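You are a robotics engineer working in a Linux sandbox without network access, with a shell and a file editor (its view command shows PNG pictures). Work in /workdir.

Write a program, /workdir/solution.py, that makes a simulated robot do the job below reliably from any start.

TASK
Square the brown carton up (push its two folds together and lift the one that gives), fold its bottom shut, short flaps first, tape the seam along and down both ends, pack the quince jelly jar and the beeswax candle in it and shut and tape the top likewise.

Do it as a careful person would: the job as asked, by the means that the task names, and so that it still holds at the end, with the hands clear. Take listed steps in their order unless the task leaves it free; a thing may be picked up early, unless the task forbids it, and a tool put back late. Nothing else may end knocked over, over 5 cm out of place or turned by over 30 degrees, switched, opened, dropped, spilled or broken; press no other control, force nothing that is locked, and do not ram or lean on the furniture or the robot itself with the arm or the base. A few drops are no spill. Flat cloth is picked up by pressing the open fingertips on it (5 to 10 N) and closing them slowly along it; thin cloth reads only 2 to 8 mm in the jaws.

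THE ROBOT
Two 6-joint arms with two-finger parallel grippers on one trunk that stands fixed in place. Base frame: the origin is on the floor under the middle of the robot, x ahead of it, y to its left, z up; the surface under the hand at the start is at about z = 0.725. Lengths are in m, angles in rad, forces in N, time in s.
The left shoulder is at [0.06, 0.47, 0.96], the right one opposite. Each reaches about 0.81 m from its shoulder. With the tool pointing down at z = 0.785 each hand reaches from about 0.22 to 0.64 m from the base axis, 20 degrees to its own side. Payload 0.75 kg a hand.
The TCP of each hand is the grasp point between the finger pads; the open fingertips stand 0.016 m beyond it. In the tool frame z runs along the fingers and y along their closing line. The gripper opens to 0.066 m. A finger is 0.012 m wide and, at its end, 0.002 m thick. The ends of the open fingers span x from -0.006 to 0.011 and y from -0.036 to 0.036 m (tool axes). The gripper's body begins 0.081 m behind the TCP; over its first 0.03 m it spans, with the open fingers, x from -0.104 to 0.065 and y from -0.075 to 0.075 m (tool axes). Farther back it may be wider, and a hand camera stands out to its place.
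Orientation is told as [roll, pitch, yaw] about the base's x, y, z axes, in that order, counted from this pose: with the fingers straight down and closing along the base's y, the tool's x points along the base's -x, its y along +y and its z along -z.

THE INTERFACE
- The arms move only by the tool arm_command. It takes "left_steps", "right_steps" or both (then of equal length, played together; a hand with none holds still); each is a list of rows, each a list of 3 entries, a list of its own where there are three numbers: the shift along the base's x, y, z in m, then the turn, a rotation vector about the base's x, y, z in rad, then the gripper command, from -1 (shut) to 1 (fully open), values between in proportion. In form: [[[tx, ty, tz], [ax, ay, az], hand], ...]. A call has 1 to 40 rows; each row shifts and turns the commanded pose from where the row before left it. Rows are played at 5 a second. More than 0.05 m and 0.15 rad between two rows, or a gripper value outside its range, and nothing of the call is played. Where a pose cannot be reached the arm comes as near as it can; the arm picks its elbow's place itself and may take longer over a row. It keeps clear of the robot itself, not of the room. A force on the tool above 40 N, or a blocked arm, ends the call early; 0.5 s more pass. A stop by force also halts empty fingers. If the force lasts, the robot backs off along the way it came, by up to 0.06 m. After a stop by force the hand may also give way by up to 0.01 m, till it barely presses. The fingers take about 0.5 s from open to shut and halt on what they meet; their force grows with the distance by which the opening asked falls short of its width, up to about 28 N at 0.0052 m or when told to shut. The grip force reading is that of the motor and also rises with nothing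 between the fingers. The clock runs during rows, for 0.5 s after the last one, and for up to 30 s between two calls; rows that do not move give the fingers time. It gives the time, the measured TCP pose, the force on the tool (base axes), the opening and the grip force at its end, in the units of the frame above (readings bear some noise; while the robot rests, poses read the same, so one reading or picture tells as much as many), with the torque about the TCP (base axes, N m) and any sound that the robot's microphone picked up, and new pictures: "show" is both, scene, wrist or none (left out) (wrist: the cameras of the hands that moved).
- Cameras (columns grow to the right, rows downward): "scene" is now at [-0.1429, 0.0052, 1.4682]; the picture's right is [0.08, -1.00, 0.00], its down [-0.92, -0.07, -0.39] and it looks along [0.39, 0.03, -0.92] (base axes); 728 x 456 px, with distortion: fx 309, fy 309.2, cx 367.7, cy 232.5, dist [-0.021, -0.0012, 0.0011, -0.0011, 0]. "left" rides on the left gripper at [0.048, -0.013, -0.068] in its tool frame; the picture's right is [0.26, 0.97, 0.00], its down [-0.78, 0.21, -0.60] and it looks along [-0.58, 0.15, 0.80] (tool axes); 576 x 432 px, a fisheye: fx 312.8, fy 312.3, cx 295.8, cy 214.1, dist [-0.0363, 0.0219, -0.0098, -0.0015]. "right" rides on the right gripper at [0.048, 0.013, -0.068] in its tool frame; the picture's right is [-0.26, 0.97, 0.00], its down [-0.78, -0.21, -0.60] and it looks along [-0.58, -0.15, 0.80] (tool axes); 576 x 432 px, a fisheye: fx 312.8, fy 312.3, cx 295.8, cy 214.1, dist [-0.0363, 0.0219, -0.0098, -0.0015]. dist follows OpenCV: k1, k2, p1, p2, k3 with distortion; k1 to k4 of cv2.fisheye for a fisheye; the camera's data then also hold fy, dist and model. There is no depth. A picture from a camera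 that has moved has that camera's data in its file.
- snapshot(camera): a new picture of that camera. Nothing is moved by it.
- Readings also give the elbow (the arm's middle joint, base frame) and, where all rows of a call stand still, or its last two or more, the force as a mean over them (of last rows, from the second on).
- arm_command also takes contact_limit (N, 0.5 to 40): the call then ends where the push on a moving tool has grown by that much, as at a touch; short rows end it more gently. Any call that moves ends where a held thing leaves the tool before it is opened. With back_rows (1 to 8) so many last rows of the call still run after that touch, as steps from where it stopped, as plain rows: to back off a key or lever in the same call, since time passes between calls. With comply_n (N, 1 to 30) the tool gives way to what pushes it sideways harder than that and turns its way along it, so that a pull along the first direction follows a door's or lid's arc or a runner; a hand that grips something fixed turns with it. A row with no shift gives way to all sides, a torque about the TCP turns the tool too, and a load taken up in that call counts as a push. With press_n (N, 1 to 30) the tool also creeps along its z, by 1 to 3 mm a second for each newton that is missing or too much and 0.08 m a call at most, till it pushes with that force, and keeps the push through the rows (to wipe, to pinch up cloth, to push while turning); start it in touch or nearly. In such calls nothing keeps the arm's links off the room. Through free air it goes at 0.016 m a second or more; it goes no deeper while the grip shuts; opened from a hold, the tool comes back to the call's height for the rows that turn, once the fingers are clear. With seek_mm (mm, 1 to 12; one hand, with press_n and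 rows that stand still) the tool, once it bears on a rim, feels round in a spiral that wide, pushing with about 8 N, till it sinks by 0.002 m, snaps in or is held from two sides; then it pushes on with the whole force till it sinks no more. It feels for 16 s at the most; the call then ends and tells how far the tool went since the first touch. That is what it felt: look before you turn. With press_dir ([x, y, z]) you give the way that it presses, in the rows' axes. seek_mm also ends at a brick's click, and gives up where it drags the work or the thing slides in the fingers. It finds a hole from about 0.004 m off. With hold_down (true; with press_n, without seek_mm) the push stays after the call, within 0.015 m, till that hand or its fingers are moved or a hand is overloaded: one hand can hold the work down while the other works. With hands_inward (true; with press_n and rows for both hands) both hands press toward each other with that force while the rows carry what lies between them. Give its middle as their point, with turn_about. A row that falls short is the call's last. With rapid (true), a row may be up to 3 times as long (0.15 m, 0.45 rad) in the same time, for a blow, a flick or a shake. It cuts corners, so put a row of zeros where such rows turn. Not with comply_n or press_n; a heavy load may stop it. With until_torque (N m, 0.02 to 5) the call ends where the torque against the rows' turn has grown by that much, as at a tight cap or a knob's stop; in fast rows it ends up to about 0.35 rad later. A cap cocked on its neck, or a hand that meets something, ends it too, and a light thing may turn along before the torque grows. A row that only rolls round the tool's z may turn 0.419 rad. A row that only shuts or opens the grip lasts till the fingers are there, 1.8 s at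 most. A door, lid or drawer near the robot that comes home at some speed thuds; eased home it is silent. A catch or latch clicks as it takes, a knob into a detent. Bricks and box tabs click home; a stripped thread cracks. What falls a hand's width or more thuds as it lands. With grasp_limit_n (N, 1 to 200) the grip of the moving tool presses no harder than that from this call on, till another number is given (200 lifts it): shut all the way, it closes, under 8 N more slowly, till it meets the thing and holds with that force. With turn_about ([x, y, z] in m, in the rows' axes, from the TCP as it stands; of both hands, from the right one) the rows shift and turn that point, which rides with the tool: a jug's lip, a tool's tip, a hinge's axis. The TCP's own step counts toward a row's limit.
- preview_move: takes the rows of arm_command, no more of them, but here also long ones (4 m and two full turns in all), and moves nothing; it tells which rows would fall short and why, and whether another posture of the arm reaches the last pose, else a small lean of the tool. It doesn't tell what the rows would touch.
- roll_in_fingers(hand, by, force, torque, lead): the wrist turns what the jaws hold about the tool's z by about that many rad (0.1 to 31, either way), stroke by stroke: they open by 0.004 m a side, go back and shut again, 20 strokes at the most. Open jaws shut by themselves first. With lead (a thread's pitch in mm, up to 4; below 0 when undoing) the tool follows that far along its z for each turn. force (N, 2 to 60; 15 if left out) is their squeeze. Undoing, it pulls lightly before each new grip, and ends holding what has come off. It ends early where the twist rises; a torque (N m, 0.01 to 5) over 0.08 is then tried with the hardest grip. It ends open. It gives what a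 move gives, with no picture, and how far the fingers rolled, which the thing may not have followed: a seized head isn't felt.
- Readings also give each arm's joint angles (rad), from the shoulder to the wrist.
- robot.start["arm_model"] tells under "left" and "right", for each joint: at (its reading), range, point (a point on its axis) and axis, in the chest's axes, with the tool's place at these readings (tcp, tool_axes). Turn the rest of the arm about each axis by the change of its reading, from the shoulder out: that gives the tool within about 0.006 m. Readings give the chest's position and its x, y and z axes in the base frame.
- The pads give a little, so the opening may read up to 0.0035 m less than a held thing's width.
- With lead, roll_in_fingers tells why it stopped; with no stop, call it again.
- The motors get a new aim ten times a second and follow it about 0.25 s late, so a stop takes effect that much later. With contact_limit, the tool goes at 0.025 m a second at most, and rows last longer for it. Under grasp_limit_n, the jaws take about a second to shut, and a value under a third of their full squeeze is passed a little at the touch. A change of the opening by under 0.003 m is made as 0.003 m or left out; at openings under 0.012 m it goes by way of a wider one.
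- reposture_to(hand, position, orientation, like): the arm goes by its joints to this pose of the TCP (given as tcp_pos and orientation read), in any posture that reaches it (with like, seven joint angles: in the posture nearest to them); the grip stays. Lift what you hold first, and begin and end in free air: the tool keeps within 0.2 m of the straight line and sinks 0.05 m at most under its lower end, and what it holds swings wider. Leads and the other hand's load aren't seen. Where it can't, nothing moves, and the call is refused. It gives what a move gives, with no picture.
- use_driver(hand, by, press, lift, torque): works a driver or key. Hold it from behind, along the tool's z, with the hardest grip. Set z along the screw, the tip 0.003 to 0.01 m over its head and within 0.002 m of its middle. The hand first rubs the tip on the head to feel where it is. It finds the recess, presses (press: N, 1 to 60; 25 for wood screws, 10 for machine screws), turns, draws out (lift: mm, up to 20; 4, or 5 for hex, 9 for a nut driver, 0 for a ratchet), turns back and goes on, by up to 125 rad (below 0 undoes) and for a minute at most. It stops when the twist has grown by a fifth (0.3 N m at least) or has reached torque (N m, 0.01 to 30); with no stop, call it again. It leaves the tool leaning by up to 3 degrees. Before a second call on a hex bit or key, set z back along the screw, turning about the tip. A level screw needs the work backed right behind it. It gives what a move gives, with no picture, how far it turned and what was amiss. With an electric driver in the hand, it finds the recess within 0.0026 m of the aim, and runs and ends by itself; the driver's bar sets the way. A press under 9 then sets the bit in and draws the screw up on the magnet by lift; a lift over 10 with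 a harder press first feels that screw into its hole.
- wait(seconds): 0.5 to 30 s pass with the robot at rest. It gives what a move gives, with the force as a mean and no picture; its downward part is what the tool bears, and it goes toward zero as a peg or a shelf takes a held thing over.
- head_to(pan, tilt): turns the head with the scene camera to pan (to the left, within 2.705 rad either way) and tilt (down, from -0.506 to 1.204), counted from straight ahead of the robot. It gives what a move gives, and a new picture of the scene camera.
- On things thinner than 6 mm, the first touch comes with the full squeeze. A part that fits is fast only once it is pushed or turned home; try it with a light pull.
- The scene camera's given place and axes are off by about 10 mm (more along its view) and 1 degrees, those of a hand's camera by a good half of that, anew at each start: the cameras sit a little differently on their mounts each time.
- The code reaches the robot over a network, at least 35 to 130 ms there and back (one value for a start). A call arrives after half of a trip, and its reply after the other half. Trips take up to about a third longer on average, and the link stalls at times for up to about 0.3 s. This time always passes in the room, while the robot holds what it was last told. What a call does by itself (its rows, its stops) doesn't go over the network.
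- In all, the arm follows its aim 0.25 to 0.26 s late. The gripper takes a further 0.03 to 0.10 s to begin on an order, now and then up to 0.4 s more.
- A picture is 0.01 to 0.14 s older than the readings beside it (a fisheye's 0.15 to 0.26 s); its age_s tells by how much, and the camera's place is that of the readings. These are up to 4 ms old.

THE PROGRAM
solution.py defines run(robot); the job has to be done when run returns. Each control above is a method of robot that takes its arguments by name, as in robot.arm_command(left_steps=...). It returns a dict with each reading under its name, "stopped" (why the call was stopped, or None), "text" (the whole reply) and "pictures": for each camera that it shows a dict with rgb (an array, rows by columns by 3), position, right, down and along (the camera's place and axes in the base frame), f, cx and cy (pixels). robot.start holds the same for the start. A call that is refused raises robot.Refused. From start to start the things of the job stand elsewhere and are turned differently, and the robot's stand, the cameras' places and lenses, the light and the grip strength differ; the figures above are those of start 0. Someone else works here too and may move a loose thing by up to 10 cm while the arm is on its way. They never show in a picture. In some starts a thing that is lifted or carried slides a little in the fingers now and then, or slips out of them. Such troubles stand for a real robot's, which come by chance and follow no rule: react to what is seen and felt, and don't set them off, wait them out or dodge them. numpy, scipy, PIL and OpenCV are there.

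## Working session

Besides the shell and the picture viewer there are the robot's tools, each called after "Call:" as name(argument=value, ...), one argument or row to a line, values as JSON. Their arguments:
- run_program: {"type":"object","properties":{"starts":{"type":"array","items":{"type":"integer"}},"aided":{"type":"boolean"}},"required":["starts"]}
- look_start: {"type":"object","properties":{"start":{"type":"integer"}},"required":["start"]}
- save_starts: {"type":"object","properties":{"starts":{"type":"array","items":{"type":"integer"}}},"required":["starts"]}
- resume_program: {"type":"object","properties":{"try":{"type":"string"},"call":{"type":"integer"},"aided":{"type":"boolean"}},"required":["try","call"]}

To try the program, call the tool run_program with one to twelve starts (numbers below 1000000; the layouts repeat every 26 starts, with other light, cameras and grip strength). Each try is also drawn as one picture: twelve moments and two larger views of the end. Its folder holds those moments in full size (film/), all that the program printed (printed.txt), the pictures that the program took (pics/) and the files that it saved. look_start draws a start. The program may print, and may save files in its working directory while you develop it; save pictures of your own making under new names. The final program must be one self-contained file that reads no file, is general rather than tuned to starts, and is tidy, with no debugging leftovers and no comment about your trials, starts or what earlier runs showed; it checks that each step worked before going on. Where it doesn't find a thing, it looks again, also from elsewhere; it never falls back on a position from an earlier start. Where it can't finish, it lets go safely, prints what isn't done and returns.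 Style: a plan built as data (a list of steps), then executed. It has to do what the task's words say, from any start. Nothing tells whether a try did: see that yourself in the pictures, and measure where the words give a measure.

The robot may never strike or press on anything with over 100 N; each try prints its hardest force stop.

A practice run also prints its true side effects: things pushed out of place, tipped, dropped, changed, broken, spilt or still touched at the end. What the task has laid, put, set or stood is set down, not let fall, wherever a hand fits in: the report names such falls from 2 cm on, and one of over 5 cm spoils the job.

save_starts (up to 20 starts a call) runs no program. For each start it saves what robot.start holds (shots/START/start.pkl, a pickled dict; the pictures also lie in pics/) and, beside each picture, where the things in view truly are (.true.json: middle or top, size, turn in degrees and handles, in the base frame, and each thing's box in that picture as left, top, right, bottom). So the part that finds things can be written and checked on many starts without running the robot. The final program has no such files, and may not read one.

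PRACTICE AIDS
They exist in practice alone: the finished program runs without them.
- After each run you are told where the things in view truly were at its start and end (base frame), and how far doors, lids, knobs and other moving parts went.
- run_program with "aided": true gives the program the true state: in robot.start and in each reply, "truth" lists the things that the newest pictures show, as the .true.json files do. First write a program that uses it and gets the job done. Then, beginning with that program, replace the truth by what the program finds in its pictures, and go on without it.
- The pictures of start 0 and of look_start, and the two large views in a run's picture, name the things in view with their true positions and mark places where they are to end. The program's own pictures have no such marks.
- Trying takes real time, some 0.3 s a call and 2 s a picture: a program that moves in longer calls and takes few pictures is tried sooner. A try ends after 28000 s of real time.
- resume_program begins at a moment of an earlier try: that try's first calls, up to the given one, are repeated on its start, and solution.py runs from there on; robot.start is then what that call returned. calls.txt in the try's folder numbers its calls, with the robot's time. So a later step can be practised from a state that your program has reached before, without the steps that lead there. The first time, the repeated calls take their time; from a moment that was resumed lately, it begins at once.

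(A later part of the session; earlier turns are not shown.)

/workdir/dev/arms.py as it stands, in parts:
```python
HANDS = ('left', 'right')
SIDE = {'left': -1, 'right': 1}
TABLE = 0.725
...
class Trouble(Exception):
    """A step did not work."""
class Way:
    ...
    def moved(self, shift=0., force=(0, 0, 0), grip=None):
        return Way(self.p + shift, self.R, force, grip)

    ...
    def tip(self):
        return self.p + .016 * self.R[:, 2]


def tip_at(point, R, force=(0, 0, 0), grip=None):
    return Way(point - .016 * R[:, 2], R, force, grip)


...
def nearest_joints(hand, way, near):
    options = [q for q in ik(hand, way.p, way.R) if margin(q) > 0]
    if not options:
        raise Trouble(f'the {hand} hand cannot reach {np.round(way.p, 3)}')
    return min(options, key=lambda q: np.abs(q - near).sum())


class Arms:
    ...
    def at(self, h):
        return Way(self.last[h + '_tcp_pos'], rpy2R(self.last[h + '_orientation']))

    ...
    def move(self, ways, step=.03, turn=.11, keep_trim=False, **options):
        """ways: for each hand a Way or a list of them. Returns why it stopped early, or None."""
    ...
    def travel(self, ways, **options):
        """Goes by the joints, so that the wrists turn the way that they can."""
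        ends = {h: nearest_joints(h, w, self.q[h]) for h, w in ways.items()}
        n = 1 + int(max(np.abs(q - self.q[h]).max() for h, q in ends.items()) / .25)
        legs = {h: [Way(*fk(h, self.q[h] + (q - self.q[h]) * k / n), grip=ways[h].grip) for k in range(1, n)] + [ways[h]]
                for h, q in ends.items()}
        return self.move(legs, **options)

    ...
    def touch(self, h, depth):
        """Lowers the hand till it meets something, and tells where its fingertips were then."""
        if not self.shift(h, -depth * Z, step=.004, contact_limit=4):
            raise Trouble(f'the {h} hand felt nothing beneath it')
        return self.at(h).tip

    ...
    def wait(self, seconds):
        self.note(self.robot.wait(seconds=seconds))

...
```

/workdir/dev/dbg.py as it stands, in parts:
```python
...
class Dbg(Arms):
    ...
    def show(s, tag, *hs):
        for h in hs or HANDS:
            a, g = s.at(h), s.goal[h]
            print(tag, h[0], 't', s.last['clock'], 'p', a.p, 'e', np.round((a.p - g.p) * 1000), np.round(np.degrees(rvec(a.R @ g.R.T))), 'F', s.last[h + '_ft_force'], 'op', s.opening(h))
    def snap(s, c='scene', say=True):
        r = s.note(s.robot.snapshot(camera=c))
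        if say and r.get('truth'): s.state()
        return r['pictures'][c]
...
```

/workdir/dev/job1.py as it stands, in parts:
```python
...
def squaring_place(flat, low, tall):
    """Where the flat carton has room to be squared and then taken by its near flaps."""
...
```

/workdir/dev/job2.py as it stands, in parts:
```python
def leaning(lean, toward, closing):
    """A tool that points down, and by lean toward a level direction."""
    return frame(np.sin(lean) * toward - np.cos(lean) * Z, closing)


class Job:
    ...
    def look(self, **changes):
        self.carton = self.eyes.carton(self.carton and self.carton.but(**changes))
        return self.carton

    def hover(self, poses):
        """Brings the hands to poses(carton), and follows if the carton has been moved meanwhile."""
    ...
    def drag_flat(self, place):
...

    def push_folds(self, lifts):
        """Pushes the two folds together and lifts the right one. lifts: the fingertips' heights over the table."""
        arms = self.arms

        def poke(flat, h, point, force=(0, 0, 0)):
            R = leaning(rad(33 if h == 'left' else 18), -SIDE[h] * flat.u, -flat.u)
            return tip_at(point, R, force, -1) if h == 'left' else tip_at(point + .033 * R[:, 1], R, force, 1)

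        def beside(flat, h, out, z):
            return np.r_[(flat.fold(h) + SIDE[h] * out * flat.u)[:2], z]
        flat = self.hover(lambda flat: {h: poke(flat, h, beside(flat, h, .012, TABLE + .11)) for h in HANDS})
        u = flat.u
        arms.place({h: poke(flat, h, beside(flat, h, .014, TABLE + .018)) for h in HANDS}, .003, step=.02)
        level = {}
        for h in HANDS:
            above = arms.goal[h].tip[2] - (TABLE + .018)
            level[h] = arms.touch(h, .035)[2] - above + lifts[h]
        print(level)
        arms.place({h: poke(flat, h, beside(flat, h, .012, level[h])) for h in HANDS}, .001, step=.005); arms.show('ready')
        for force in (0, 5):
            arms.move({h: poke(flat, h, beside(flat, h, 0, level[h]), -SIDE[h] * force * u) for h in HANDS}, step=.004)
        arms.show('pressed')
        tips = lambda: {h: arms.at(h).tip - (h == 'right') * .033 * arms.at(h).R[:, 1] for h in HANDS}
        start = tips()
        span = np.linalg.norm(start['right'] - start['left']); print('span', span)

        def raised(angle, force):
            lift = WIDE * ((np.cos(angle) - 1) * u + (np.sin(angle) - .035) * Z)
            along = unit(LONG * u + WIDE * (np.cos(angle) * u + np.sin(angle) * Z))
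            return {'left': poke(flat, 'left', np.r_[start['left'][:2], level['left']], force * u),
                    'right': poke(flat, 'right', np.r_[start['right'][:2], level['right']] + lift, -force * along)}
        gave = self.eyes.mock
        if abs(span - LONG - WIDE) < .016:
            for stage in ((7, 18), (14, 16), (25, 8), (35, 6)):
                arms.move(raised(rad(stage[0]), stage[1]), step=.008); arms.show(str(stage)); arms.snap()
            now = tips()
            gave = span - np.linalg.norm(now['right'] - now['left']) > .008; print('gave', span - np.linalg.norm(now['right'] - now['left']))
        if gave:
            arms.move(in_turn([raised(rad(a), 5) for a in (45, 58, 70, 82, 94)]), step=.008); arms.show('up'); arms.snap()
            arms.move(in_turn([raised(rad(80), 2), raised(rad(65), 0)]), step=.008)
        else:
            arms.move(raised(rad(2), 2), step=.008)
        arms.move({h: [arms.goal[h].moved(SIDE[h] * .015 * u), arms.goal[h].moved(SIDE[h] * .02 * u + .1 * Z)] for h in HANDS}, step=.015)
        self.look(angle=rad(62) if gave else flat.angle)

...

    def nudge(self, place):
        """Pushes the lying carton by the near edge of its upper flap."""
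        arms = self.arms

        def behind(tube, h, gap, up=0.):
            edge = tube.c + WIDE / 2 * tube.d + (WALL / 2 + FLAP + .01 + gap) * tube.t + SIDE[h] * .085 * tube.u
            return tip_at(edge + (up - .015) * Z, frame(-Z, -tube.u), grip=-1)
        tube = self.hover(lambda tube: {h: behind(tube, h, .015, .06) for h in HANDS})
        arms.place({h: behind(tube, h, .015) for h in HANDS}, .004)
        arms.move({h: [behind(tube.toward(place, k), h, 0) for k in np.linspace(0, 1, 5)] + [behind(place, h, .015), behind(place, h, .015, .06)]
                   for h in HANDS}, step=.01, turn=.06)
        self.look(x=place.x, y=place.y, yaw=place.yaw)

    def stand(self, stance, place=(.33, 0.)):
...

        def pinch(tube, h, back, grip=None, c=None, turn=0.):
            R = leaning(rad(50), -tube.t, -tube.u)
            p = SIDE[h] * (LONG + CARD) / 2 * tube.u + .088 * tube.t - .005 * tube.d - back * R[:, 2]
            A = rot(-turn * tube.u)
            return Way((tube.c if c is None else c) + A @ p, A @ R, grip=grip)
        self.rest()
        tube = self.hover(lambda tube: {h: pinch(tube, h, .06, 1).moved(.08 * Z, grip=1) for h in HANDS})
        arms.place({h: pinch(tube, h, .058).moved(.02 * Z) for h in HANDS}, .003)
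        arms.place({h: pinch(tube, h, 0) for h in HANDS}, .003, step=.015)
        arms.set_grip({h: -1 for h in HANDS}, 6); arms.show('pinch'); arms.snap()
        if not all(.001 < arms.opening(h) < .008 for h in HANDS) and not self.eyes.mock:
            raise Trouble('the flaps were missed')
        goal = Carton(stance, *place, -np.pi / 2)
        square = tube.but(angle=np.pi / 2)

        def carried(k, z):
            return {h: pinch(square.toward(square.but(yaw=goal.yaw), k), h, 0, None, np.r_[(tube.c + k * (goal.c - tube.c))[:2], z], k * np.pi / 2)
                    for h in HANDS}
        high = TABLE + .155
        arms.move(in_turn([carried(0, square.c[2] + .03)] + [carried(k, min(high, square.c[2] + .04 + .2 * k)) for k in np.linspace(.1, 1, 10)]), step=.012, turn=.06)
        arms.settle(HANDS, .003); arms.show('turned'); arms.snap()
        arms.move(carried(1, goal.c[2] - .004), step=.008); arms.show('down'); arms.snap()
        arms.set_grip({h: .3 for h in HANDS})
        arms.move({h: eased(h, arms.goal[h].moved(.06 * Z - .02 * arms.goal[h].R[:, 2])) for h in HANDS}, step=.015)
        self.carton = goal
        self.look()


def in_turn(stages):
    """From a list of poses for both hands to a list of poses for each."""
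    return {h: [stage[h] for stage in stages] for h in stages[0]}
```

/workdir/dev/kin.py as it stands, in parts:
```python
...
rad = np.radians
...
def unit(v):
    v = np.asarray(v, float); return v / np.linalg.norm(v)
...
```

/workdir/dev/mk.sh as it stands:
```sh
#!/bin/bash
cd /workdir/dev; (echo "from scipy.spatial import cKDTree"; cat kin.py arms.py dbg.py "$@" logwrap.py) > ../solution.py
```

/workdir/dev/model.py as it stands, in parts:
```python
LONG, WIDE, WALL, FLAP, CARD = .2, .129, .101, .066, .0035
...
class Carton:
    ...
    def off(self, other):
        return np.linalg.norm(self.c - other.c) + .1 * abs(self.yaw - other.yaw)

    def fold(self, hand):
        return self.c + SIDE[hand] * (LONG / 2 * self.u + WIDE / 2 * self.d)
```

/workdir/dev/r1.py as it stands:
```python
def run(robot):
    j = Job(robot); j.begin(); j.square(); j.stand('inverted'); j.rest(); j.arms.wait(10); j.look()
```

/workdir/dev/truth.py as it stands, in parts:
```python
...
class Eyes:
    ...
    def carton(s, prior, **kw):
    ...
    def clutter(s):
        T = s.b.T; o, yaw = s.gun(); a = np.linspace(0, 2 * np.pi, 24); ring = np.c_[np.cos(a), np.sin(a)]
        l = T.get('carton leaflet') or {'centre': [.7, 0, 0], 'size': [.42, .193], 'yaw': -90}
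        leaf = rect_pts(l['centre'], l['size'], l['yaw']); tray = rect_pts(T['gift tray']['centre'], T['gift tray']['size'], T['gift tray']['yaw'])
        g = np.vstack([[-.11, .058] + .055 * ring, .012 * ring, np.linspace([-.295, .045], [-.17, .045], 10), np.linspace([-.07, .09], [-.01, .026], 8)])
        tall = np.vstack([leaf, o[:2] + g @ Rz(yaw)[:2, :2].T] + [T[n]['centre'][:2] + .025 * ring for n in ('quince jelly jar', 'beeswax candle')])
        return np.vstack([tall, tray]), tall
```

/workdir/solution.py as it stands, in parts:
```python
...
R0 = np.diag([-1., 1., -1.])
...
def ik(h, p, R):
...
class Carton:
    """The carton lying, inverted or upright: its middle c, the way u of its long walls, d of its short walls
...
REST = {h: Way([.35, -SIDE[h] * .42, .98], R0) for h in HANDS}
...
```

Call:
run_program(
  starts=[0],
  aided=true,
)

```text
start 0: the program ran to its end; ended at 226 s after 170 calls; force stops 0; side effects: none; picture: runs/059_start0/film.png
truly, at the start (base frame, m): brown carton middle [0.354, 0.005, 0.727], turned -75.0 degrees; quince jelly jar middle [0.427, 0.326, 0.763], turned -84.0 degrees; brown carton inside top [0.311, -0.007, 0.793], turned -75.0 degrees; beeswax candle middle [0.337, 0.317, 0.76], turned 6.0 degrees; brown carton left bottom flap middle [0.268, 0.018, 0.733], turned to 0.0 degrees (shut 90.0, open 0.0); brown carton front bottom flap middle [0.273, -0.017, 0.727], turned to 0.0 degrees (shut 90.0, open 0.0); brown carton left wall middle [0.345, 0.039, 0.733], turned to 2.0 degrees (shut 90.0, open 0.0); brown carton back bottom flap middle [0.306, -0.142, 0.735], turned to 0.0 degrees (shut 90.0, open 0.0); brown carton left top flap middle [0.423, 0.059, 0.733], turned to 0.0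 degrees (shut 90.0, open 0.0); brown carton back wall middle [0.387, -0.121, 0.735], turned to 178.0 degrees (shut 90.0, open 0.0); brown carton front top flap middle [0.435, 0.026, 0.727], turned to 0.0 degrees (shut 90.0, open 0.0); gift tray middle [0.382, 0.321, 0.732], turned -84.0 degrees; brown carton back top flap middle [0.468, -0.1, 0.735], turned to 0.0 degrees (shut 90.0, open 0.0); green tape gun middle [0.383, -0.346, 0.754], turned 7.0 degrees
truly, at the end (base frame, m): brown carton middle [0.28, 0.025, 0.841], turned -87.0 degrees; quince jelly jar middle [0.427, 0.326, 0.763], turned -84.0 degrees; brown carton inside top [0.347, 0.028, 0.886], turned -87.0 degrees; beeswax candle middle [0.337, 0.317, 0.76], turned 6.0 degrees; green tape gun middle [0.383, -0.346, 0.754], turned 7.0 degrees; gift tray middle [0.382, 0.321, 0.732], turned -84.0 degrees; brown carton left bottom flap middle [0.341, 0.109, 0.921], turned to 0.8 degrees (shut 90.0, open 0.0); brown carton right bottom flap middle [0.348, -0.095, 0.921], turned to -1.2 degrees (shut 90.0, open 0.0); brown carton left wall middle [0.341, 0.109, 0.841], turned to 72.1 degrees (shut 90.0, open 0.0); brown carton right wall middle [0.349, -0.094, 0.841], turned to 72.1 degrees (shut 90.0, open 0.0); brown carton left top flap middle [0.341, 0.109, 0.762], turned to -0.1 degrees (shut 90.0, open 0.0); brown carton right top flap middle [0.349, -0.094, 0.762], turned to -0.0 degrees (shut 90.0, open 0.0); brown carton front bottom flap middle [0.281, 0.025, 0.925], turned to 1.2 degrees (shut 90.0, open 0.0); brown carton back bottom flap middle [0.409, -0.009, 0.925], turned to 0.1 degrees (shut 90.0, open 0.0); brown carton back wall middle [0.409, -0.009, 0.841], turned to 107.9 degrees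 (shut 90.0, open 0.0)
truly, parts that move: brown carton left bottom flap turns from 90 (shut) to 0 (open) degrees: 0 at the start, -2.3 to 7.6 on the way, 0.8 at the end; brown carton front bottom flap turns from 90 (shut) to 0 (open) degrees: 0 at the start, 0 to 2.8 on the way, 1.2 at the end; brown carton left wall turns from 90 (shut) to 0 (open) degrees: 2 at the start, 2 to 114.7 on the way, 72.1 at the end; brown carton back bottom flap turns from 90 (shut) to 0 (open) degrees: 0 at the start, 0 to 0.1 on the way, 0.1 at the end; brown carton left top flap turns from 90 (shut) to 0 (open) degrees: 0 at the start, -0.1 to 0 on the way, -0.1 at the end; brown carton back wall turns from 90 (shut) to 0 (open) degrees: 178 at the start, 65.3 to 178 on the way, 107.9 at the end; brown carton front top flap turns from 90 (shut) to 0 (open) degrees: 0 at the start, 0 to 9.9 on the way, 0.2 at the end; brown carton back top flap turns from 90 (shut) to 0 (open) degrees: 0 at the start, -0.7 to 0.1 on the way, -0.5 at the end
. -1.  1.] [ 0. -1. -1.] F [0.0, 17.7, 1.2] op 0.0
(14, 16) r t 165.3 p [ 0.442 -0.098  0.782] e [ 5.  0. -4.] [-0.  0. -0.] F [-6.3, -18.8, 2.5] op 0.0662
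   TRUE wall 23 b[0 0 0 0] t[-0 ? 1 0] ton [0.484, 0.096, 0.738] y-104.0 t7
(25, 8) l t 166.7 p [0.508 0.201 0.747] e [ 6. -1.  1.] [ 0. -1. -1.] F [2.2, 8.2, -0.1] op 0.0
(25, 8) r t 166.7 p [ 0.445 -0.087  0.81 ] e [6. 3. 1.] [ 0. -1. -1.] F [-0.8, -8.4, 0.6] op 0.0659
   TRUE wall 37 b[0 0 0 0] t[-0 ? 1 0] ton [0.485, 0.096, 0.738] y-104.0 t6
(35, 6) l t 167.9 p [0.508 0.2   0.748] e [ 6. -1.  1.] [-0. -1. -0.] F [1.2, 5.5, -0.2] op 0.0
(35, 6) r t 167.9 p [ 0.446 -0.076  0.829] e [ 5.  3. -0.] [ 0. -1. -1.] F [0.0, -5.1, 0.7] op 0.0659
   TRUE wall 47 b[0 0 0 0] t[-0 ? 1 0] ton [0.484, 0.095, 0.738] y-105.0 t7
gave 0.020091607868671646
up l t 172.4 p [0.517 0.218 0.746] e [15. 17. -0.] [-0. -0.  2.] F [4.9, 9.1, -0.9] op 0.0
up r t 172.4 p [0.482 0.021 0.872] e [ 18. -12. -12.] [-1. -0. -1.] F [-2.0, -9.7, 0.6] op 0.0659
   TRUE wall 115 b[0 0 0 0] t[-0 0 1 0] ton [0.485, 0.065, 0.741] y-103.0 t8
   TRUE wall 59 b[0 0 0 0] t[-0 0 1 0] ton [0.48, 0.088, 0.727] y-105.0 t0
   carton lying [0.471 0.056 0.784] yaw -105.0 angle 58.8 [-0. -0.  0.  0.]
   TRUE wall 59 b[0 ? 0 0] t[-0 0 1 0] ton [0.48, 0.088, 0.727] y-105.0 t0
   carton lying [0.471 0.056 0.784] yaw -105.0 angle 58.8 [-0. -0.  0.  0.]
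pinch l t 195.1 p [0.42  0.188 0.777] e [ 6.  9. -1.] [ 0. -0.  1.] F [0.8, 2.7, 2.7] op 0.0026
pinch r t 195.1 p [ 0.363 -0.016  0.779] e [2. 1. 1.] [ 1. -0. -0.] F [-1.6, -4.2, 4.0] op 0.0026
   TRUE wall 86 b[1 ? 3 0] t[-0 0 1 0] ton [0.496, 0.063, 0.729] y-104.0 t3
turned l t 204.5 p [0.326 0.099 0.967] e [ 1. -3. -1.] [ 1. -0.  0.] F [-3.1, 2.1, -1.4] op 0.0022
turned r t 204.5 p [ 0.323 -0.102  0.966] e [-2. -0. -2.] [0. 1. 0.] F [3.5, 5.4, -0.6] op 0.0022
   TRUE wall 90 b[-2 5 1 0] t[-0 ? 1 0] ton [0.274, 0.008, 0.856] y-92.0 t88
down l t 206.4 p [0.331 0.106 0.941] e [ 6.  5. 15.] [ 1. -0.  1.] F [-0.4, 7.3, 25.7] op 0.0033
down r t 206.4 p [ 0.322 -0.095  0.958] e [-3.  7. 33.] [ 3. -1. -1.] F [4.2, 1.7, 39.3] op 0.0026
   TRUE wall 90 b[8 -3 1 0] t[-0 ? 10 -1] ton [0.272, 0.016, 0.841] y-94.0 t90
   TRUE wall 72 b[1 -1 1 0] t[-0 0 0 -0] ton [0.28, 0.025, 0.841] y-87.0 t90
   carton inverted [0.344 0.008 0.841] yaw -87.7 angle 72.1 [ 1. -1.  1.  0.]
   TRUE wall 72 b[1 -1 1 0] t[-0 0 ? ?] ton [0.28, 0.025, 0.841] y-87.0 t90
   carton inverted [0.344 0.008 0.841] yaw -87.7 angle 72.1 [ 1. -1.  1.  0.]
```

```bash
cd /workdir; cat runs/059_start0/printed.txt | cut -c1-200
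```

```text
   TRUE wall 2 b[? ? ? 0] t[0 ? ? 0] ton [0.354, 0.005, 0.727] y-75.0 t0
   carton lying [ 0.37  -0.057  0.731] yaw -75.5 angle 2.0 [0. 0. 0. 0.]
   TRUE wall 2 b[0 ? 0 0] t[0 ? 0 0] ton [0.354, 0.005, 0.727] y-75.0 t0
   carton lying [ 0.37  -0.057  0.731] yaw -75.5 angle 2.0 [0. 0. 0. 0.]
   STOP stopped in row 7 (left hand): the force on the tool changed by as much as was asked; the commanded pose now li
   STOP stopped in row 7 (right hand): the force on the tool changed by as much as was asked; the commanded pose now l
   TRUE wall 2 b[0 ? 0 0] t[0 ? 0 0] ton [0.434, 0.042, 0.727] y-88.0 t0
   carton lying [ 0.436 -0.022  0.731] yaw -88.3 angle 2.0 [0. 0. 0. 0.]
   TRUE wall 2 b[0 ? 0 0] t[0 ? 0 0] ton [0.434, 0.042, 0.727] y-88.0 t0
   carton lying [ 0.436 -0.022  0.731] yaw -88.3 angle 2.0 [0. 0. 0. 0.]
   STOP stopped in row 7 (left hand): the force on the tool changed by as much as was asked; the commanded pose now li
   STOP stopped in row 8 (right hand): the force on the tool changed by as much as was asked; the commanded pose now l
{'left': np.float64(0.7313704082723398), 'right': np.float64(0.7351047051386616)}
ready l t 36.4 p [0.431 0.163 0.745] e [ 1.  0. -0.] [-0. -0.  0.] F [2.3, -1.4, -2.9] op 0.0
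ready r t 36.4 p [ 0.44  -0.172  0.762] e [-0.  0.  1.] [-0.  0.  0.] F [1.1, 0.8, -1.7] op 0.0655
pressed l t 38.9 p [0.432 0.153 0.744] e [ 1.  3. -1.] [0. 0. 0.] F [-1.2, 7.0, 3.7] op 0.0
pressed r t 38.9 p [ 0.442 -0.161  0.761] e [ 2. -1.  1.] [-0. -0.  0.] F [-2.4, -7.3, -0.3] op 0.0659
span 0.3327844981539936
(7, 18) l t 40.5 p [0.429 0.153 0.744] e [-2. -0. -1.] [ 0.  0. -1.] F [-2.5, 19.1, 0.0] op 0.0
(7, 18) r t 40.5 p [ 0.444 -0.16   0.768] e [ 2.  0. -4.] [-0. -0.  0.] F [1.6, -17.2, -1.2] op 0.0662
   TRUE wall 5 b[0 0 0 0] t[0 ? 0 0] ton [0.434, 0.043, 0.727] y-87.0 t0
(14, 16) l t 41.5 p [0.429 0.153 0.744] e [-3. -1. -1.] [ 0.  0. -1.] F [-2.2, 16.5, 0.2] op 0.0
(14, 16) r t 41.5 p [ 0.445 -0.158  0.784] e [ 3. -1. -3.] [-0. -0.  1.] F [0.4, -15.0, -0.3] op 0.0659
   TRUE wall 12 b[0 0 0 0] t[0 ? 0 0] ton [0.434, 0.043, 0.727] y-87.0 t0
(25, 8) l t 43.0 p [0.429 0.153 0.744] e [-3. -0. -1.] [ 0.  0. -1.] F [0.2, 8.2, -1.0] op 0.0
(25, 8) r t 43.0 p [ 0.445 -0.151  0.808] e [ 4. -2. -3.] [-0. -0.  0.] F [2.0, -8.1, -1.3] op 0.0659
   TRUE wall 23 b[0 0 0 0] t[0 ? 0 0] ton [0.434, 0.043, 0.727] y-87.0 t0
(35, 6) l t 44.2 p [0.429 0.154 0.744] e [-2.  0. -1.] [ 0.  0. -1.] F [-0.5, 6.3, 1.9] op 0.0
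(35, 6) r t 44.2 p [ 0.444 -0.141  0.827] e [ 3. -3. -3.] [-0. -0.  0.] F [-0.6, -6.0, -0.3] op 0.0659
   TRUE wall 33 b[0 0 0 0] t[0 ? 0 0] ton [0.434, 0.043, 0.727] y-87.0 t0
gave 0.011704515372051305
up l t 48.7 p [0.438 0.167 0.742] e [ 6. 13. -2.] [0. 1. 2.] F [2.5, 10.2, 0.0] op 0.0
up r t 48.7 p [ 0.457 -0.042  0.884] e [ 20. -18.  -1.] [-1. -1. -2.] F [-5.4, -15.8, 8.0] op 0.0659
   TRUE wall 82 b[0 0 0 0] t[0 ? 0 0] ton [0.447, 0.053, 0.727] y-86.0 t0
   TRUE wall 35 b[0 0 0 0] t[0 ? 0 0] ton [0.436, 0.056, 0.727] y-87.0 t0
   carton lying [0.439 0.003 0.766] yaw -87.1 angle 35.0 [ 0. -0.  0.  0.]
   TRUE wall 35 b[0 0 0 0] t[0 ? 0 0] ton [0.436, 0.056, 0.727] y-87.0 t0
   carton lying [0.439 0.003 0.766] yaw -87.1 angle 35.0 [ 0. -0.  0.  0.]
   STOP stopped in row 7 (left hand): the force on the tool changed by as much as was asked; the commanded pose now li
   STOP stopped in row 7 (right hand): the force on the tool changed by as much as was asked; the commanded pose now l
   TRUE wall 8 b[0 0 0 0] t[0 ? 0 0] ton [0.44, 0.054, 0.727] y-93.0 t0
   carton lying [ 0.437 -0.01   0.738] yaw -92.9 angle 7.8 [ 0. -0.  0.  0.]
   TRUE wall 8 b[0 0 0 0] t[0 ? 0 0] ton [0.44, 0.054, 0.727] y-93.0 t0
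   carton lying [ 0.437 -0.01   0.738] yaw -92.9 angle 7.8 [ 0. -0.  0.  0.]
   STOP stopped in row 7 (left hand): the force on the tool changed by as much as was asked; the commanded pose now li
   STOP stopped in row 8 (right hand): the force on the tool changed by as much as was asked; the commanded pose now l
   TRUE wall 7 b[0 0 0 0] t[0 ? 0 0] ton [0.44, 0.045, 0.727] y-91.0 t0
   carton lying [ 0.439 -0.019  0.737] yaw -90.6 angle 7.3 [ 0. -0.  0.  0.]
   TRUE wall 7 b[0 0 0 0] t[0 ? 0 0] ton [0.44, 0.045, 0.727] y-91.0 t0
   carton lying [ 0.439 -0.019  0.737] yaw -90.6 angle 7.3 [ 0. -0.  0.  0.]
   STOP stopped in row 7 (left hand): the force on the tool changed by as much as was asked; the commanded pose now li
   STOP stopped in row 8 (right hand): the force on the tool changed by as much as was asked; the commanded pose now l
{'left': np.float64(0.7298255398570782), 'right': np.float64(0.7353349944582298)}
ready l t 90.7 p [0.442 0.164 0.745] e [ 1. -2.  1.] [-0. -0. -0.] F [1.1, -0.6, -2.5] op 0.0
ready r t 90.7 p [ 0.436 -0.168  0.76 ] e [-1.  1. -0.] [-0. -0. -0.] F [3.5, 2.3, -2.2] op 0.0659
pressed l t 93.3 p [0.443 0.152 0.744] e [ 2. -1.  1.] [-0. -0.  0.] F [-1.8, 6.1, 1.3] op 0.0
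pressed r t 93.3 p [ 0.437 -0.159  0.76 ] e [-1. -2. -1.] [-0.  0. -0.] F [-1.8, -6.2, 0.2] op 0.0659
span 0.32912945254754844
(7, 18) l t 94.8 p [0.445 0.15  0.745] e [ 3. -3.  2.] [ 0. -0. -0.] F [-3.2, 21.3, 2.1] op 0.0
(7, 18) r t 94.8 p [ 0.435 -0.159  0.767] e [-2. -1. -5.] [-1.  1. -1.] F [0.8, -18.0, 2.0] op 0.0662
   TRUE wall 12 b[0 0 0 0] t[0 ? 0 0] ton [0.443, 0.04, 0.727] y-92.0 t0
(14, 16) l t 95.9 p [0.445 0.149 0.745] e [ 3. -3.  2.] [ 0. -0. -0.] F [0.2, 16.3, 1.2] op 0.0
(14, 16) r t 95.9 p [ 0.438 -0.155  0.785] e [ 1.  0. -2.] [-0.  0. -0.] F [-0.9, -16.1, 2.3] op 0.0659
   TRUE wall 20 b[0 0 0 0] t[0 ? 0 0] ton [0.444, 0.039, 0.727] y-92.0 t0
(25, 8) l t 97.4 p [0.445 0.147 0.745] e [ 2. -5.  2.] [-0.  0. -0.] F [0.9, 6.4, -1.6] op 0.0
(25, 8) r t 97.4 p [ 0.437 -0.144  0.811] e [-0.  3.  0.] [ 0. -0. -0.] F [0.8, -7.3, 1.6] op 0.0659
   TRUE wall 34 b[0 0 0 0] t[0 ? 0 0] ton [0.443, 0.036, 0.727] y-92.0 t0
(35, 6) l t 98.6 p [0.442 0.147 0.744] e [-0. -6.  0.] [-0. -0. -1.] F [1.5, 2.7, -1.4] op 0.0
(35, 6) r t 98.6 p [ 0.435 -0.131  0.828] e [-2.  4. -2.] [-0.  0.  0.] F [-0.4, -5.1, 0.1] op 0.0659
   TRUE wall 44 b[0 0 0 0] t[0 ? 0 0] ton [0.441, 0.035, 0.727] y-92.0 t0
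gave 0.024369442446260714
up l t 103.1 p [0.457 0.167 0.743] e [14. 14. -0.] [-0.  1.  3.] F [0.9, 12.8, -2.8] op 0.0
up r t 103.1 p [ 0.454 -0.04   0.876] e [ 16. -19.  -9.] [-1.  0. -1.] F [-4.8, -16.2, 3.8] op 0.0659
   TRUE wall 80 b[0 0 0 0] t[0 ? 1 0] ton [0.456, 0.053, 0.732] y-92.0 t3
   TRUE wall 34 b[0 0 0 0] t[0 ? 1 0] ton [0.443, 0.059, 0.727] y-92.0 t0
   carton lying [0.441 0.006 0.765] yaw -92.3 angle 34.3 [-0. -0.  0.  0.]
   TRUE wall 34 b[0 0 0 0] t[0 ? 1 0] ton [0.443, 0.059, 0.727] y-92.0 t0
   carton lying [0.441 0.006 0.765] yaw -92.3 angle 34.3 [-0. -0.  0.  0.]
   STOP stopped in row 7 (left hand): the force on the tool changed by as much as was asked; the commanded pose now li
   STOP stopped in row 6 (right hand): the force on the tool changed by as much as was asked; the commanded pose now l
   TRUE wall 8 b[0 0 0 0] t[-0 ? 0 0] ton [0.462, 0.071, 0.727] y-101.0 t0
   carton lying [0.45  0.008 0.738] yaw -101.0 angle 8.3 [-0. -0.  0.  0.]
   TRUE wall 8 b[0 0 0 0] t[-0 ? 0 0] ton [0.462, 0.071, 0.727] y-101.0 t0
   carton lying [0.45  0.008 0.738] yaw -101.0 angle 8.3 [-0. -0.  0.  0.]
   STOP stopped in row 6 (left hand): the force on the tool changed by as much as was asked; the commanded pose now li
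   STOP stopped in row 8 (right hand): the force on the tool changed by as much as was asked; the commanded pose now l
{'left': np.float64(0.7315254796714608), 'right': np.float64(0.7375556119298345)}
ready l t 131.7 p [0.485 0.19  0.746] e [ 0. -0.  1.] [-0. -0.  0.] F [3.0, -0.8, -2.0] op 0.0
ready r t 131.7 p [ 0.422 -0.138  0.764] e [1. 1. 1.] [ 0.  0. -0.] F [1.6, 1.0, -1.4] op 0.0659
pressed l t 134.3 p [0.485 0.179 0.745] e [2. 1. 0.] [ 0. -0.  1.] F [-1.5, 7.1, 1.7] op 0.0
pressed r t 134.3 p [ 0.425 -0.127  0.763] e [ 1. -1.  1.] [-0. -0. -0.] F [-3.2, -7.8, 2.3] op 0.0659
span 0.32999434635440755
(7, 18) l t 135.9 p [0.488 0.177 0.745] e [ 3. -2. -0.] [0. 0. 0.] F [-0.5, 19.1, 1.3] op 0.0
(7, 18) r t 135.9 p [ 0.426 -0.126  0.772] e [ 1.  0. -3.] [-0. -0.  0.] F [-4.9, -18.1, 1.0] op 0.0662
   TRUE wall 12 b[0 0 0 0] t[-0 ? 0 0] ton [0.465, 0.071, 0.727] y-101.0 t0
(14, 16) l t 136.9 p [0.488 0.177 0.745] e [ 3. -2. -0.] [ 0.  0. -0.] F [2.3, 16.3, 0.6] op 0.0
(14, 16) r t 136.9 p [ 0.427 -0.123  0.789] e [ 2.  1. -1.] [-0. -0. -0.] F [-4.4, -15.4, 3.4] op 0.0659
   TRUE wall 20 b[0 0 0 0] t[-0 ? 0 0] ton [0.465, 0.07, 0.727] y-101.0 t0
(25, 8) l t 138.3 p [0.484 0.173 0.744] e [-1. -6. -1.] [-0.  0. -0.] F [2.7, 3.5, 0.2] op 0.0
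(25, 8) r t 138.3 p [ 0.427 -0.11   0.814] e [-0.  6.  1.] [ 0. -0.  0.] F [-2.1, -4.5, 0.1] op 0.0659
   TRUE wall 36 b[0 0 0 0] t[-0 ? 0 0] ton [0.461, 0.064, 0.727] y-101.0 t0
(35, 6) l t 139.6 p [0.482 0.17  0.744] e [-3. -9. -1.] [ 0.  0. -1.] F [1.4, 3.5, 0.3] op 0.0
(35, 6) r t 139.6 p [ 0.428 -0.098  0.832] e [-1.  7. -0.] [ 0. -0.  0.] F [-0.5, -2.7, -1.4] op 0.0659
   TRUE wall 46 b[0 0 0 0] t[-0 ? 0 0] ton [0.459, 0.061, 0.727] y-101.0 t0
gave 0.02901188240839503
up l t 144.1 p [0.5   0.197 0.743] e [15. 18. -2.] [0. 0. 3.] F [5.0, 12.0, 0.8] op 0.0
up r t 144.1 p [ 0.464 -0.006  0.881] e [ 12. -15.  -6.] [-1. -0. -1.] F [-9.2, -16.7, 5.1] op 0.0659
   TRUE wall 76 b[0 0 0 0] t[-0 ? 1 0] ton [0.478, 0.087, 0.737] y-101.0 t5
   TRUE wall 30 b[0 -0 0 0] t[-0 ? 1 0] ton [0.468, 0.084, 0.727] y-101.0 t0
   carton lying [0.457 0.029 0.761] yaw -101.5 angle 29.9 [-0. -0.  0.  0.]
   TRUE wall 30 b[0 -0 0 0] t[-0 ? 1 0] ton [0.468, 0.084, 0.727] y-101.0 t0
   carton lying [0.457 0.029 0.761] yaw -101.5 angle 29.9 [-0. -0.  0.  0.]
   STOP stopped in row 7 (left hand): the force on the tool changed by as much as was asked; the commanded pose now li
   STOP stopped in row 8 (right hand): the force on the tool changed by as much as was asked; the commanded pose now l
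{'left': np.float64(0.7329816580667367), 'right': np.float64(0.7340200851295902)}
ready l t 159.9 p [0.493 0.202 0.747] e [ 1. -1.  1.] [-0. -0. -0.] F [0.2, -0.5, -1.8] op 0.0
ready r t 159.9 p [ 0.429 -0.109  0.759] e [0. 1. 0.] [0. 0. 0.] F [0.3, -0.6, -1.3] op 0.0659
pressed l t 162.7 p [0.502 0.201 0.748] e [12. 11.  2.] [ 0. -1.  1.] F [-1.2, 10.5, 0.5] op 0.0
pressed r t 162.7 p [ 0.437 -0.102  0.76 ] e [ 6. -5.  0.] [-0. -0. -1.] F [-3.0, -10.3, 2.1] op 0.0659
span 0.3282270192765599
(7, 18) l t 164.2 p [0.506 0.2   0.748] e [ 4. -1.  1.] [ 0. -1. -1.] F [0.2, 21.8, 1.5] op 0.0
(7, 18) r t 164.2 p [ 0.44  -0.101  0.764] e [ 3. -0. -6.] [-0.  0. -1.] F [-6.2, -20.9, 0.1] op 0.0662
   TRUE wall 15 b[0 0 0 0] t[-0 ? 1 0] ton [0.483, 0.096, 0.738] y-104.0 t7
(14, 16) l t 165.3 p [0.507 0.201 0.748] e [ 5. -1.  1.] [ 0. -1. -1.] F [0.0, 17.7, 1.2] op 0.0
(14, 16) r t 165.3 p [ 0.442 -0.098  0.782] e [ 5.  0. -4.] [-0.  0. -0.] F [-6.3, -18.8, 2.5] op 0.0662
   TRUE wall 23 b[0 0 0 0] t[-0 ? 1 0] ton [0.484, 0.096, 0.738] y-104.0 t7
(25, 8) l t 166.7 p [0.508 0.201 0.747] e [ 6. -1.  1.] [ 0. -1. -1.] F [2.2, 8.2, -0.1] op 0.0
(25, 8) r t 166.7 p [ 0.445 -0.087  0.81 ] e [6. 3. 1.] [ 0. -1. -1.] F [-0.8, -8.4, 0.6] op 0.0659
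   TRUE wall 37 b[0 0 0 0] t[-0 ? 1 0] ton [0.485, 0.096, 0.738] y-104.0 t6
(35, 6) l t 167.9 p [0.508 0.2   0.748] e [ 6. -1.  1.] [-0. -1. -0.] F [1.2, 5.5, -0.2] op 0.0
(35, 6) r t 167.9 p [ 0.446 -0.076  0.829] e [ 5.  3. -0.] [ 0. -1. -1.] F [0.0, -5.1, 0.7] op 0.0659
   TRUE wall 47 b[0 0 0 0] t[-0 ? 1 0] ton [0.484, 0.095, 0.738] y-105.0 t7
gave 0.020091607868671646
up l t 172.4 p [0.517 0.218 0.746] e [15. 17. -0.] [-0. -0.  2.] F [4.9, 9.1, -0.9] op 0.0
up r t 172.4 p [0.482 0.021 0.872] e [ 18. -12. -12.] [-1. -0. -1.] F [-2.0, -9.7, 0.6] op 0.0659
   TRUE wall 115 b[0 0 0 0] t[-0 0 1 0] ton [0.485, 0.065, 0.741] y-103.0 t8
   TRUE wall 59 b[0 0 0 0] t[-0 0 1 0] ton [0.48, 0.088, 0.727] y-105.0 t0
   carton lying [0.471 0.056 0.784] yaw -105.0 angle 58.8 [-0. -0.  0.  0.]
   TRUE wall 59 b[0 ? 0 0] t[-0 0 1 0] ton [0.48, 0.088, 0.727] y-105.0 t0
   carton lying [0.471 0.056 0.784] yaw -105.0 angle 58.8 [-0. -0.  0.  0.]
pinch l t 195.1 p [0.42  0.188 0.777] e [ 6.  9. -1.] [ 0. -0.  1.] F [0.8, 2.7, 2.7] op 0.0026
pinch r t 195.1 p [ 0.363 -0.016  0.779] e [2. 1. 1.] [ 1. -0. -0.] F [-1.6, -4.2, 4.0] op 0.0026
   TRUE wall 86 b[1 ? 3 0] t[-0 0 1 0] ton [0.496, 0.063, 0.729] y-104.0 t3
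turned l t 204.5 p [0.326 0.099 0.967] e [ 1. -3. -1.] [ 1. -0.  0.] F [-3.1, 2.1, -1.4] op 0.0022
turned r t 204.5 p [ 0.323 -0.102  0.966] e [-2. -0. -2.] [0. 1. 0.] F [3.5, 5.4, -0.6] op 0.0022
   TRUE wall 90 b[-2 5 1 0] t[-0 ? 1 0] ton [0.274, 0.008, 0.856] y-92.0 t88
down l t 206.4 p [0.331 0.106 0.941] e [ 6.  5. 15.] [ 1. -0.  1.] F [-0.4, 7.3, 25.7] op 0.0033
down r t 206.4 p [ 0.322 -0.095  0.958] e [-3.  7. 33.] [ 3. -1. -1.] F [4.2, 1.7, 39.3] op 0.0026
   TRUE wall 90 b[8 -3 1 0] t[-0 ? 10 -1] ton [0.272, 0.016, 0.841] y-94.0 t90
   TRUE wall 72 b[1 -1 1 0] t[-0 0 0 -0] ton [0.28, 0.025, 0.841] y-87.0 t90
   carton inverted [0.344 0.008 0.841] yaw -87.7 angle 72.1 [ 1. -1.  1.  0.]
   TRUE wall 72 b[1 -1 1 0] t[-0 0 ? ?] ton [0.28, 0.025, 0.841] y-87.0 t90
   carton inverted [0.344 0.008 0.841] yaw -87.7 angle 72.1 [ 1. -1.  1.  0.]
```

View /workdir/runs/059_start0/film.png

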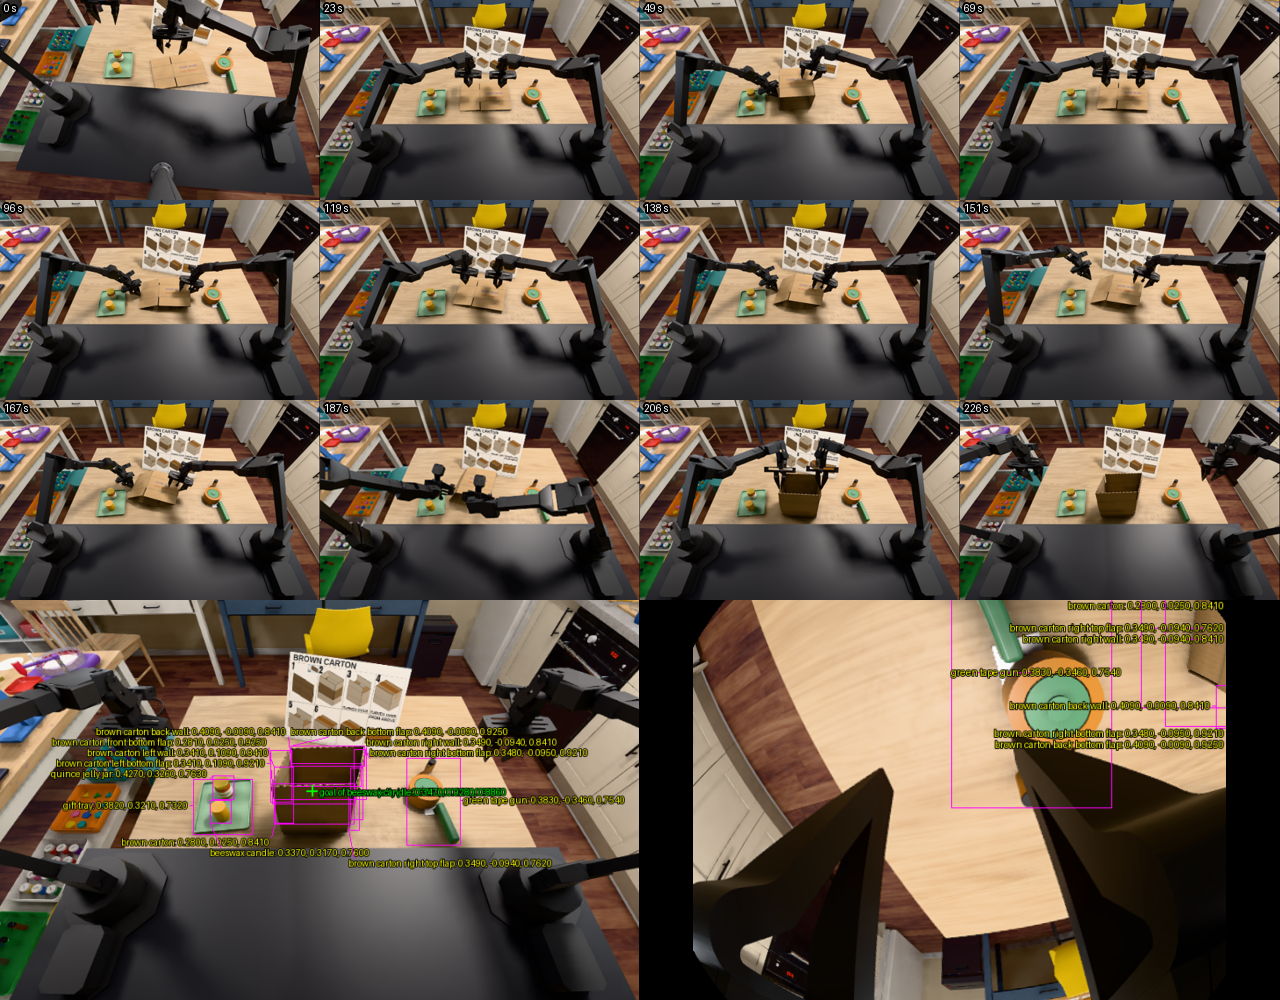

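```bash
cd /workdir/dev; python3 - <<'E'
s=open('job2.py').read()
a=s.index("    def push_folds"); b=s.index("    def nudge")
new='''    def push_folds(self, lifts):
        """Pushes the two folds together and lifts the right one. lifts: the fingertips' heights over the table."""
        arms = self.arms

        def poke(flat, h, point, force=(0, 0, 0)):
            if h == 'left':
                return tip_at(point, leaning(rad(42), flat.u, -flat.t), force, -1)
            R = leaning(rad(18), -flat.u, -flat.u)
            return tip_at(point + .033 * R[:, 1], R, force, 1)

        def beside(flat, h, out, z):
            return np.r_[(flat.fold(h) + SIDE[h] * out * flat.u)[:2], z]
        flat = self.hover(lambda flat: {h: poke(flat, h, beside(flat, h, .012, TABLE + .11)) for h in HANDS})
        u, begun = flat.u, flat.angle
        arms.place({h: poke(flat, h, beside(flat, h, .016, TABLE + .022)) for h in HANDS}, .003, step=.02)
        level = {h: arms.touch(h, .04)[2] - (poke(flat, h, 0 * Z).tip[2]) + lifts[h] for h in HANDS}
        level['right'] += max(0, WIDE * np.sin(begun) - .016)
        print(level)
        arms.place({h: poke(flat, h, beside(flat, h, .014, level[h])) for h in HANDS}, .001, step=.005); arms.show('ready')
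        for force in (0, 5):
            arms.move({h: poke(flat, h, beside(flat, h, 0, level[h]), -SIDE[h] * force * u) for h in HANDS}, step=.004)
        arms.show('pressed')
        tips = lambda: {h: arms.at(h).tip - (h == 'right') * .033 * arms.at(h).R[:, 1] for h in HANDS}
        start = tips()
        span = np.linalg.norm(start['right'] - start['left']); print('span', span)

        def raised(angle, force):
            angle = max(rad(angle), begun)
            lift = WIDE * ((np.cos(angle) - np.cos(begun)) * u + (np.sin(angle) - np.sin(begun)) * Z)
            along = unit(LONG * u + WIDE * (np.cos(angle) * u + np.sin(angle) * Z))
            return {'left': poke(flat, 'left', np.r_[start['left'][:2], level['left']], force * along[:2] @ u[:2] * u),
                    'right': poke(flat, 'right', np.r_[start['right'][:2], level['right']] + lift, -force * along)}
        gave = self.eyes.mock or begun > rad(20)
        if not gave and abs(span - LONG - WIDE) < .02:
            for stage in ((7, 18), (14, 16), (25, 8), (35, 6)):
                arms.move(raised(*stage), step=.008); arms.show(str(stage)); arms.snap()
            now = tips()
            gave = span - np.linalg.norm(now['right'] - now['left']) > .008; print('gave', span - np.linalg.norm(now['right'] - now['left']))
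        if gave:
            arms.move(in_turn([raised(a, 6) for a in (45, 58, 70, 82, 94)]), step=.008); arms.show('up'); arms.snap()
            arms.move(in_turn([raised(a, 6) for a in (104, 114)]), step=.008); arms.show('up'); arms.snap()
            arms.wait(6)
            arms.move(in_turn([raised(95, 3), raised(80, 2), raised(65, 0)]), step=.008)
        else:
            arms.move(raised(0, 2), step=.008)
        arms.move({h: [arms.goal[h].moved(SIDE[h] * .015 * u), arms.goal[h].moved(SIDE[h] * .02 * u + .1 * Z)] for h in HANDS}, step=.015)
        self.look(angle=rad(66) if gave else begun)

    def square(self):
        for left, right in ((.002, .0085), (.002, .0065), (.002, .0105), (.001, .0085), (.003, .007), (.003, .0105)):
            for _ in range(3 * (self.carton.angle < rad(20))):
                place = squaring_place(self.carton, *self.eyes.clutter())
                if self.carton.off(place) < .014:
                    break
                self.drag_flat(place)
            self.push_folds({'left': left, 'right': right})
            if self.carton.angle > rad(52):
                return
        raise Trouble('the carton would not open')

'''
s=s[:a]+new+s[b:]
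s=s.replace("""        arms.move(carried(1, goal.c[2] - .004), step=.008); arms.show('down'); arms.snap()""","""        arms.move(carried(1, goal.c[2] - .025), step=.005, contact_limit=5); arms.show('down'); arms.snap()""")
s=s.replace("p = SIDE[h] * (LONG + CARD) / 2 * tube.u + .088 * tube.t - .005 * tube.d - back * R[:, 2]","p = SIDE[h] * (LONG + CARD) / 2 * tube.u + .088 * tube.t - .014 * tube.d - back * R[:, 2]")
s=s.replace("pinch(tube, h, .058).moved(.02 * Z)","pinch(tube, h, .058).moved(.025 * Z)")
s=s.replace("high = TABLE + .155","high = TABLE + .15")
open('job2.py','w').write(s)
E
./mk.sh model.py truth.py job1.py job2.py r1.py; for i in 0 3 11; do echo "== $i"; python3 mock.py ../shots/$i 2>&1 | grep "##\|!!!\|Err\|Trou" | tail -22; done
```

```text
== 0
   ## near stand:547 {'left-board': 0.005, 'right-board': 0.005}
   ## near stand:547 {'left-board': 0.013, 'right-board': 0.013}
   ## near stand:547 {'left-board': 0.012, 'right-board': 0.012}
   ## near stand:548 {'left-board': 0.002, 'right-board': 0.002}
== 3
   ## near hover:435 {'left-q5': 0.001}
   ## near touch:217 {'right-table': 0.015}
   ## near rest:425 {'left-q5': 0.003}
   ## near stand:547 {'left-board': 0.005}
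   ## near stand:547 {'left-board': 0.014}
   ## near stand:548 {'left-board': 0.011}
== 11
   ## near stand:547 {'left-board': 0.007, 'right-board': 0.008}
   ## near stand:547 {'left-board': 0.013, 'right-board': 0.013}
   ## near stand:548 {'left-board': 0.007, 'right-board': 0.007}
```

```bash
cd /workdir/dev; cat > t10.py <<'E'
exec(open('/workdir/solution.py').read())
for yaw in (-105,-90,-75):
    flat=Carton('lying',.45,-.02,rad(yaw),0.03)
    for z in (.11,0):
        w=tip_at(flat.fold('left')+z*Z, leaning(rad(42), flat.u, -flat.t))
        print(yaw,z,[np.degrees(q).round() for q in ik('left',w.p,w.R)], w.R[:,0])
print(np.degrees(ik('left',REST['left'].p,R0)[0]).round())
E
python3 t10.py
```

```text
-105 0.11 [array([  22.,   42.,   77.,   47.,   64., -106.]), array([  22.,   42.,   77., -133.,  -64.,   74.])] [ 0.192  0.718 -0.669]
-105 0 [array([  22.,   55.,   76.,   53.,   57., -116.]), array([  22.,   55.,   76., -127.,  -57.,   64.])] [ 0.192  0.718 -0.669]
-90 0.11 [array([  25.,   30.,  100.,   58.,   46., -106.]), array([  25.,   30.,  100., -122.,  -46.,   74.])] [-0.     0.743 -0.669]
-90 0 [array([  25.,   45.,   99.,   71.,   40., -124.]), array([  25.,   45.,   99., -109.,  -40.,   56.])] [-0.     0.743 -0.669]
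-75 0.11 [array([  32.,   21.,  117.,   73.,   29., -106.]), array([  32.,   21.,  117., -107.,  -29.,   74.])] [-0.192  0.718 -0.669]
-75 0 [array([  32.,   39.,  116.,  104.,   28., -141.]), array([ 32.,  39., 116., -76., -28.,  39.])] [-0.192  0.718 -0.669]
[ 10. -10. 117.  -0.  73.  10.]
```

```bash
cd /workdir/dev; python3 - <<'E'
s=open('arms.py').read()
s=s.replace("ends = {h: nearest_joints(h, w, self.q[h]) for h, w in ways.items()}","ends = {h: nearest_joints(h, w, np.array([0, 0, 0, 0, 9, 0])) for h, w in ways.items()}")
open('arms.py','w').write(s)
E
./mk.sh model.py truth.py job1.py job2.py r1.py; for i in 3 ; do echo "== $i"; python3 mock.py ../shots/$i 2>&1 | grep "##\|!!!\|Err\|Trou" | tail -22; done
```

```text
== 3
   ## near touch:217 {'right-table': 0.015}
   ## near stand:547 {'left-board': 0.005}
   ## near stand:547 {'left-board': 0.014}
   ## near stand:548 {'left-board': 0.011}
```

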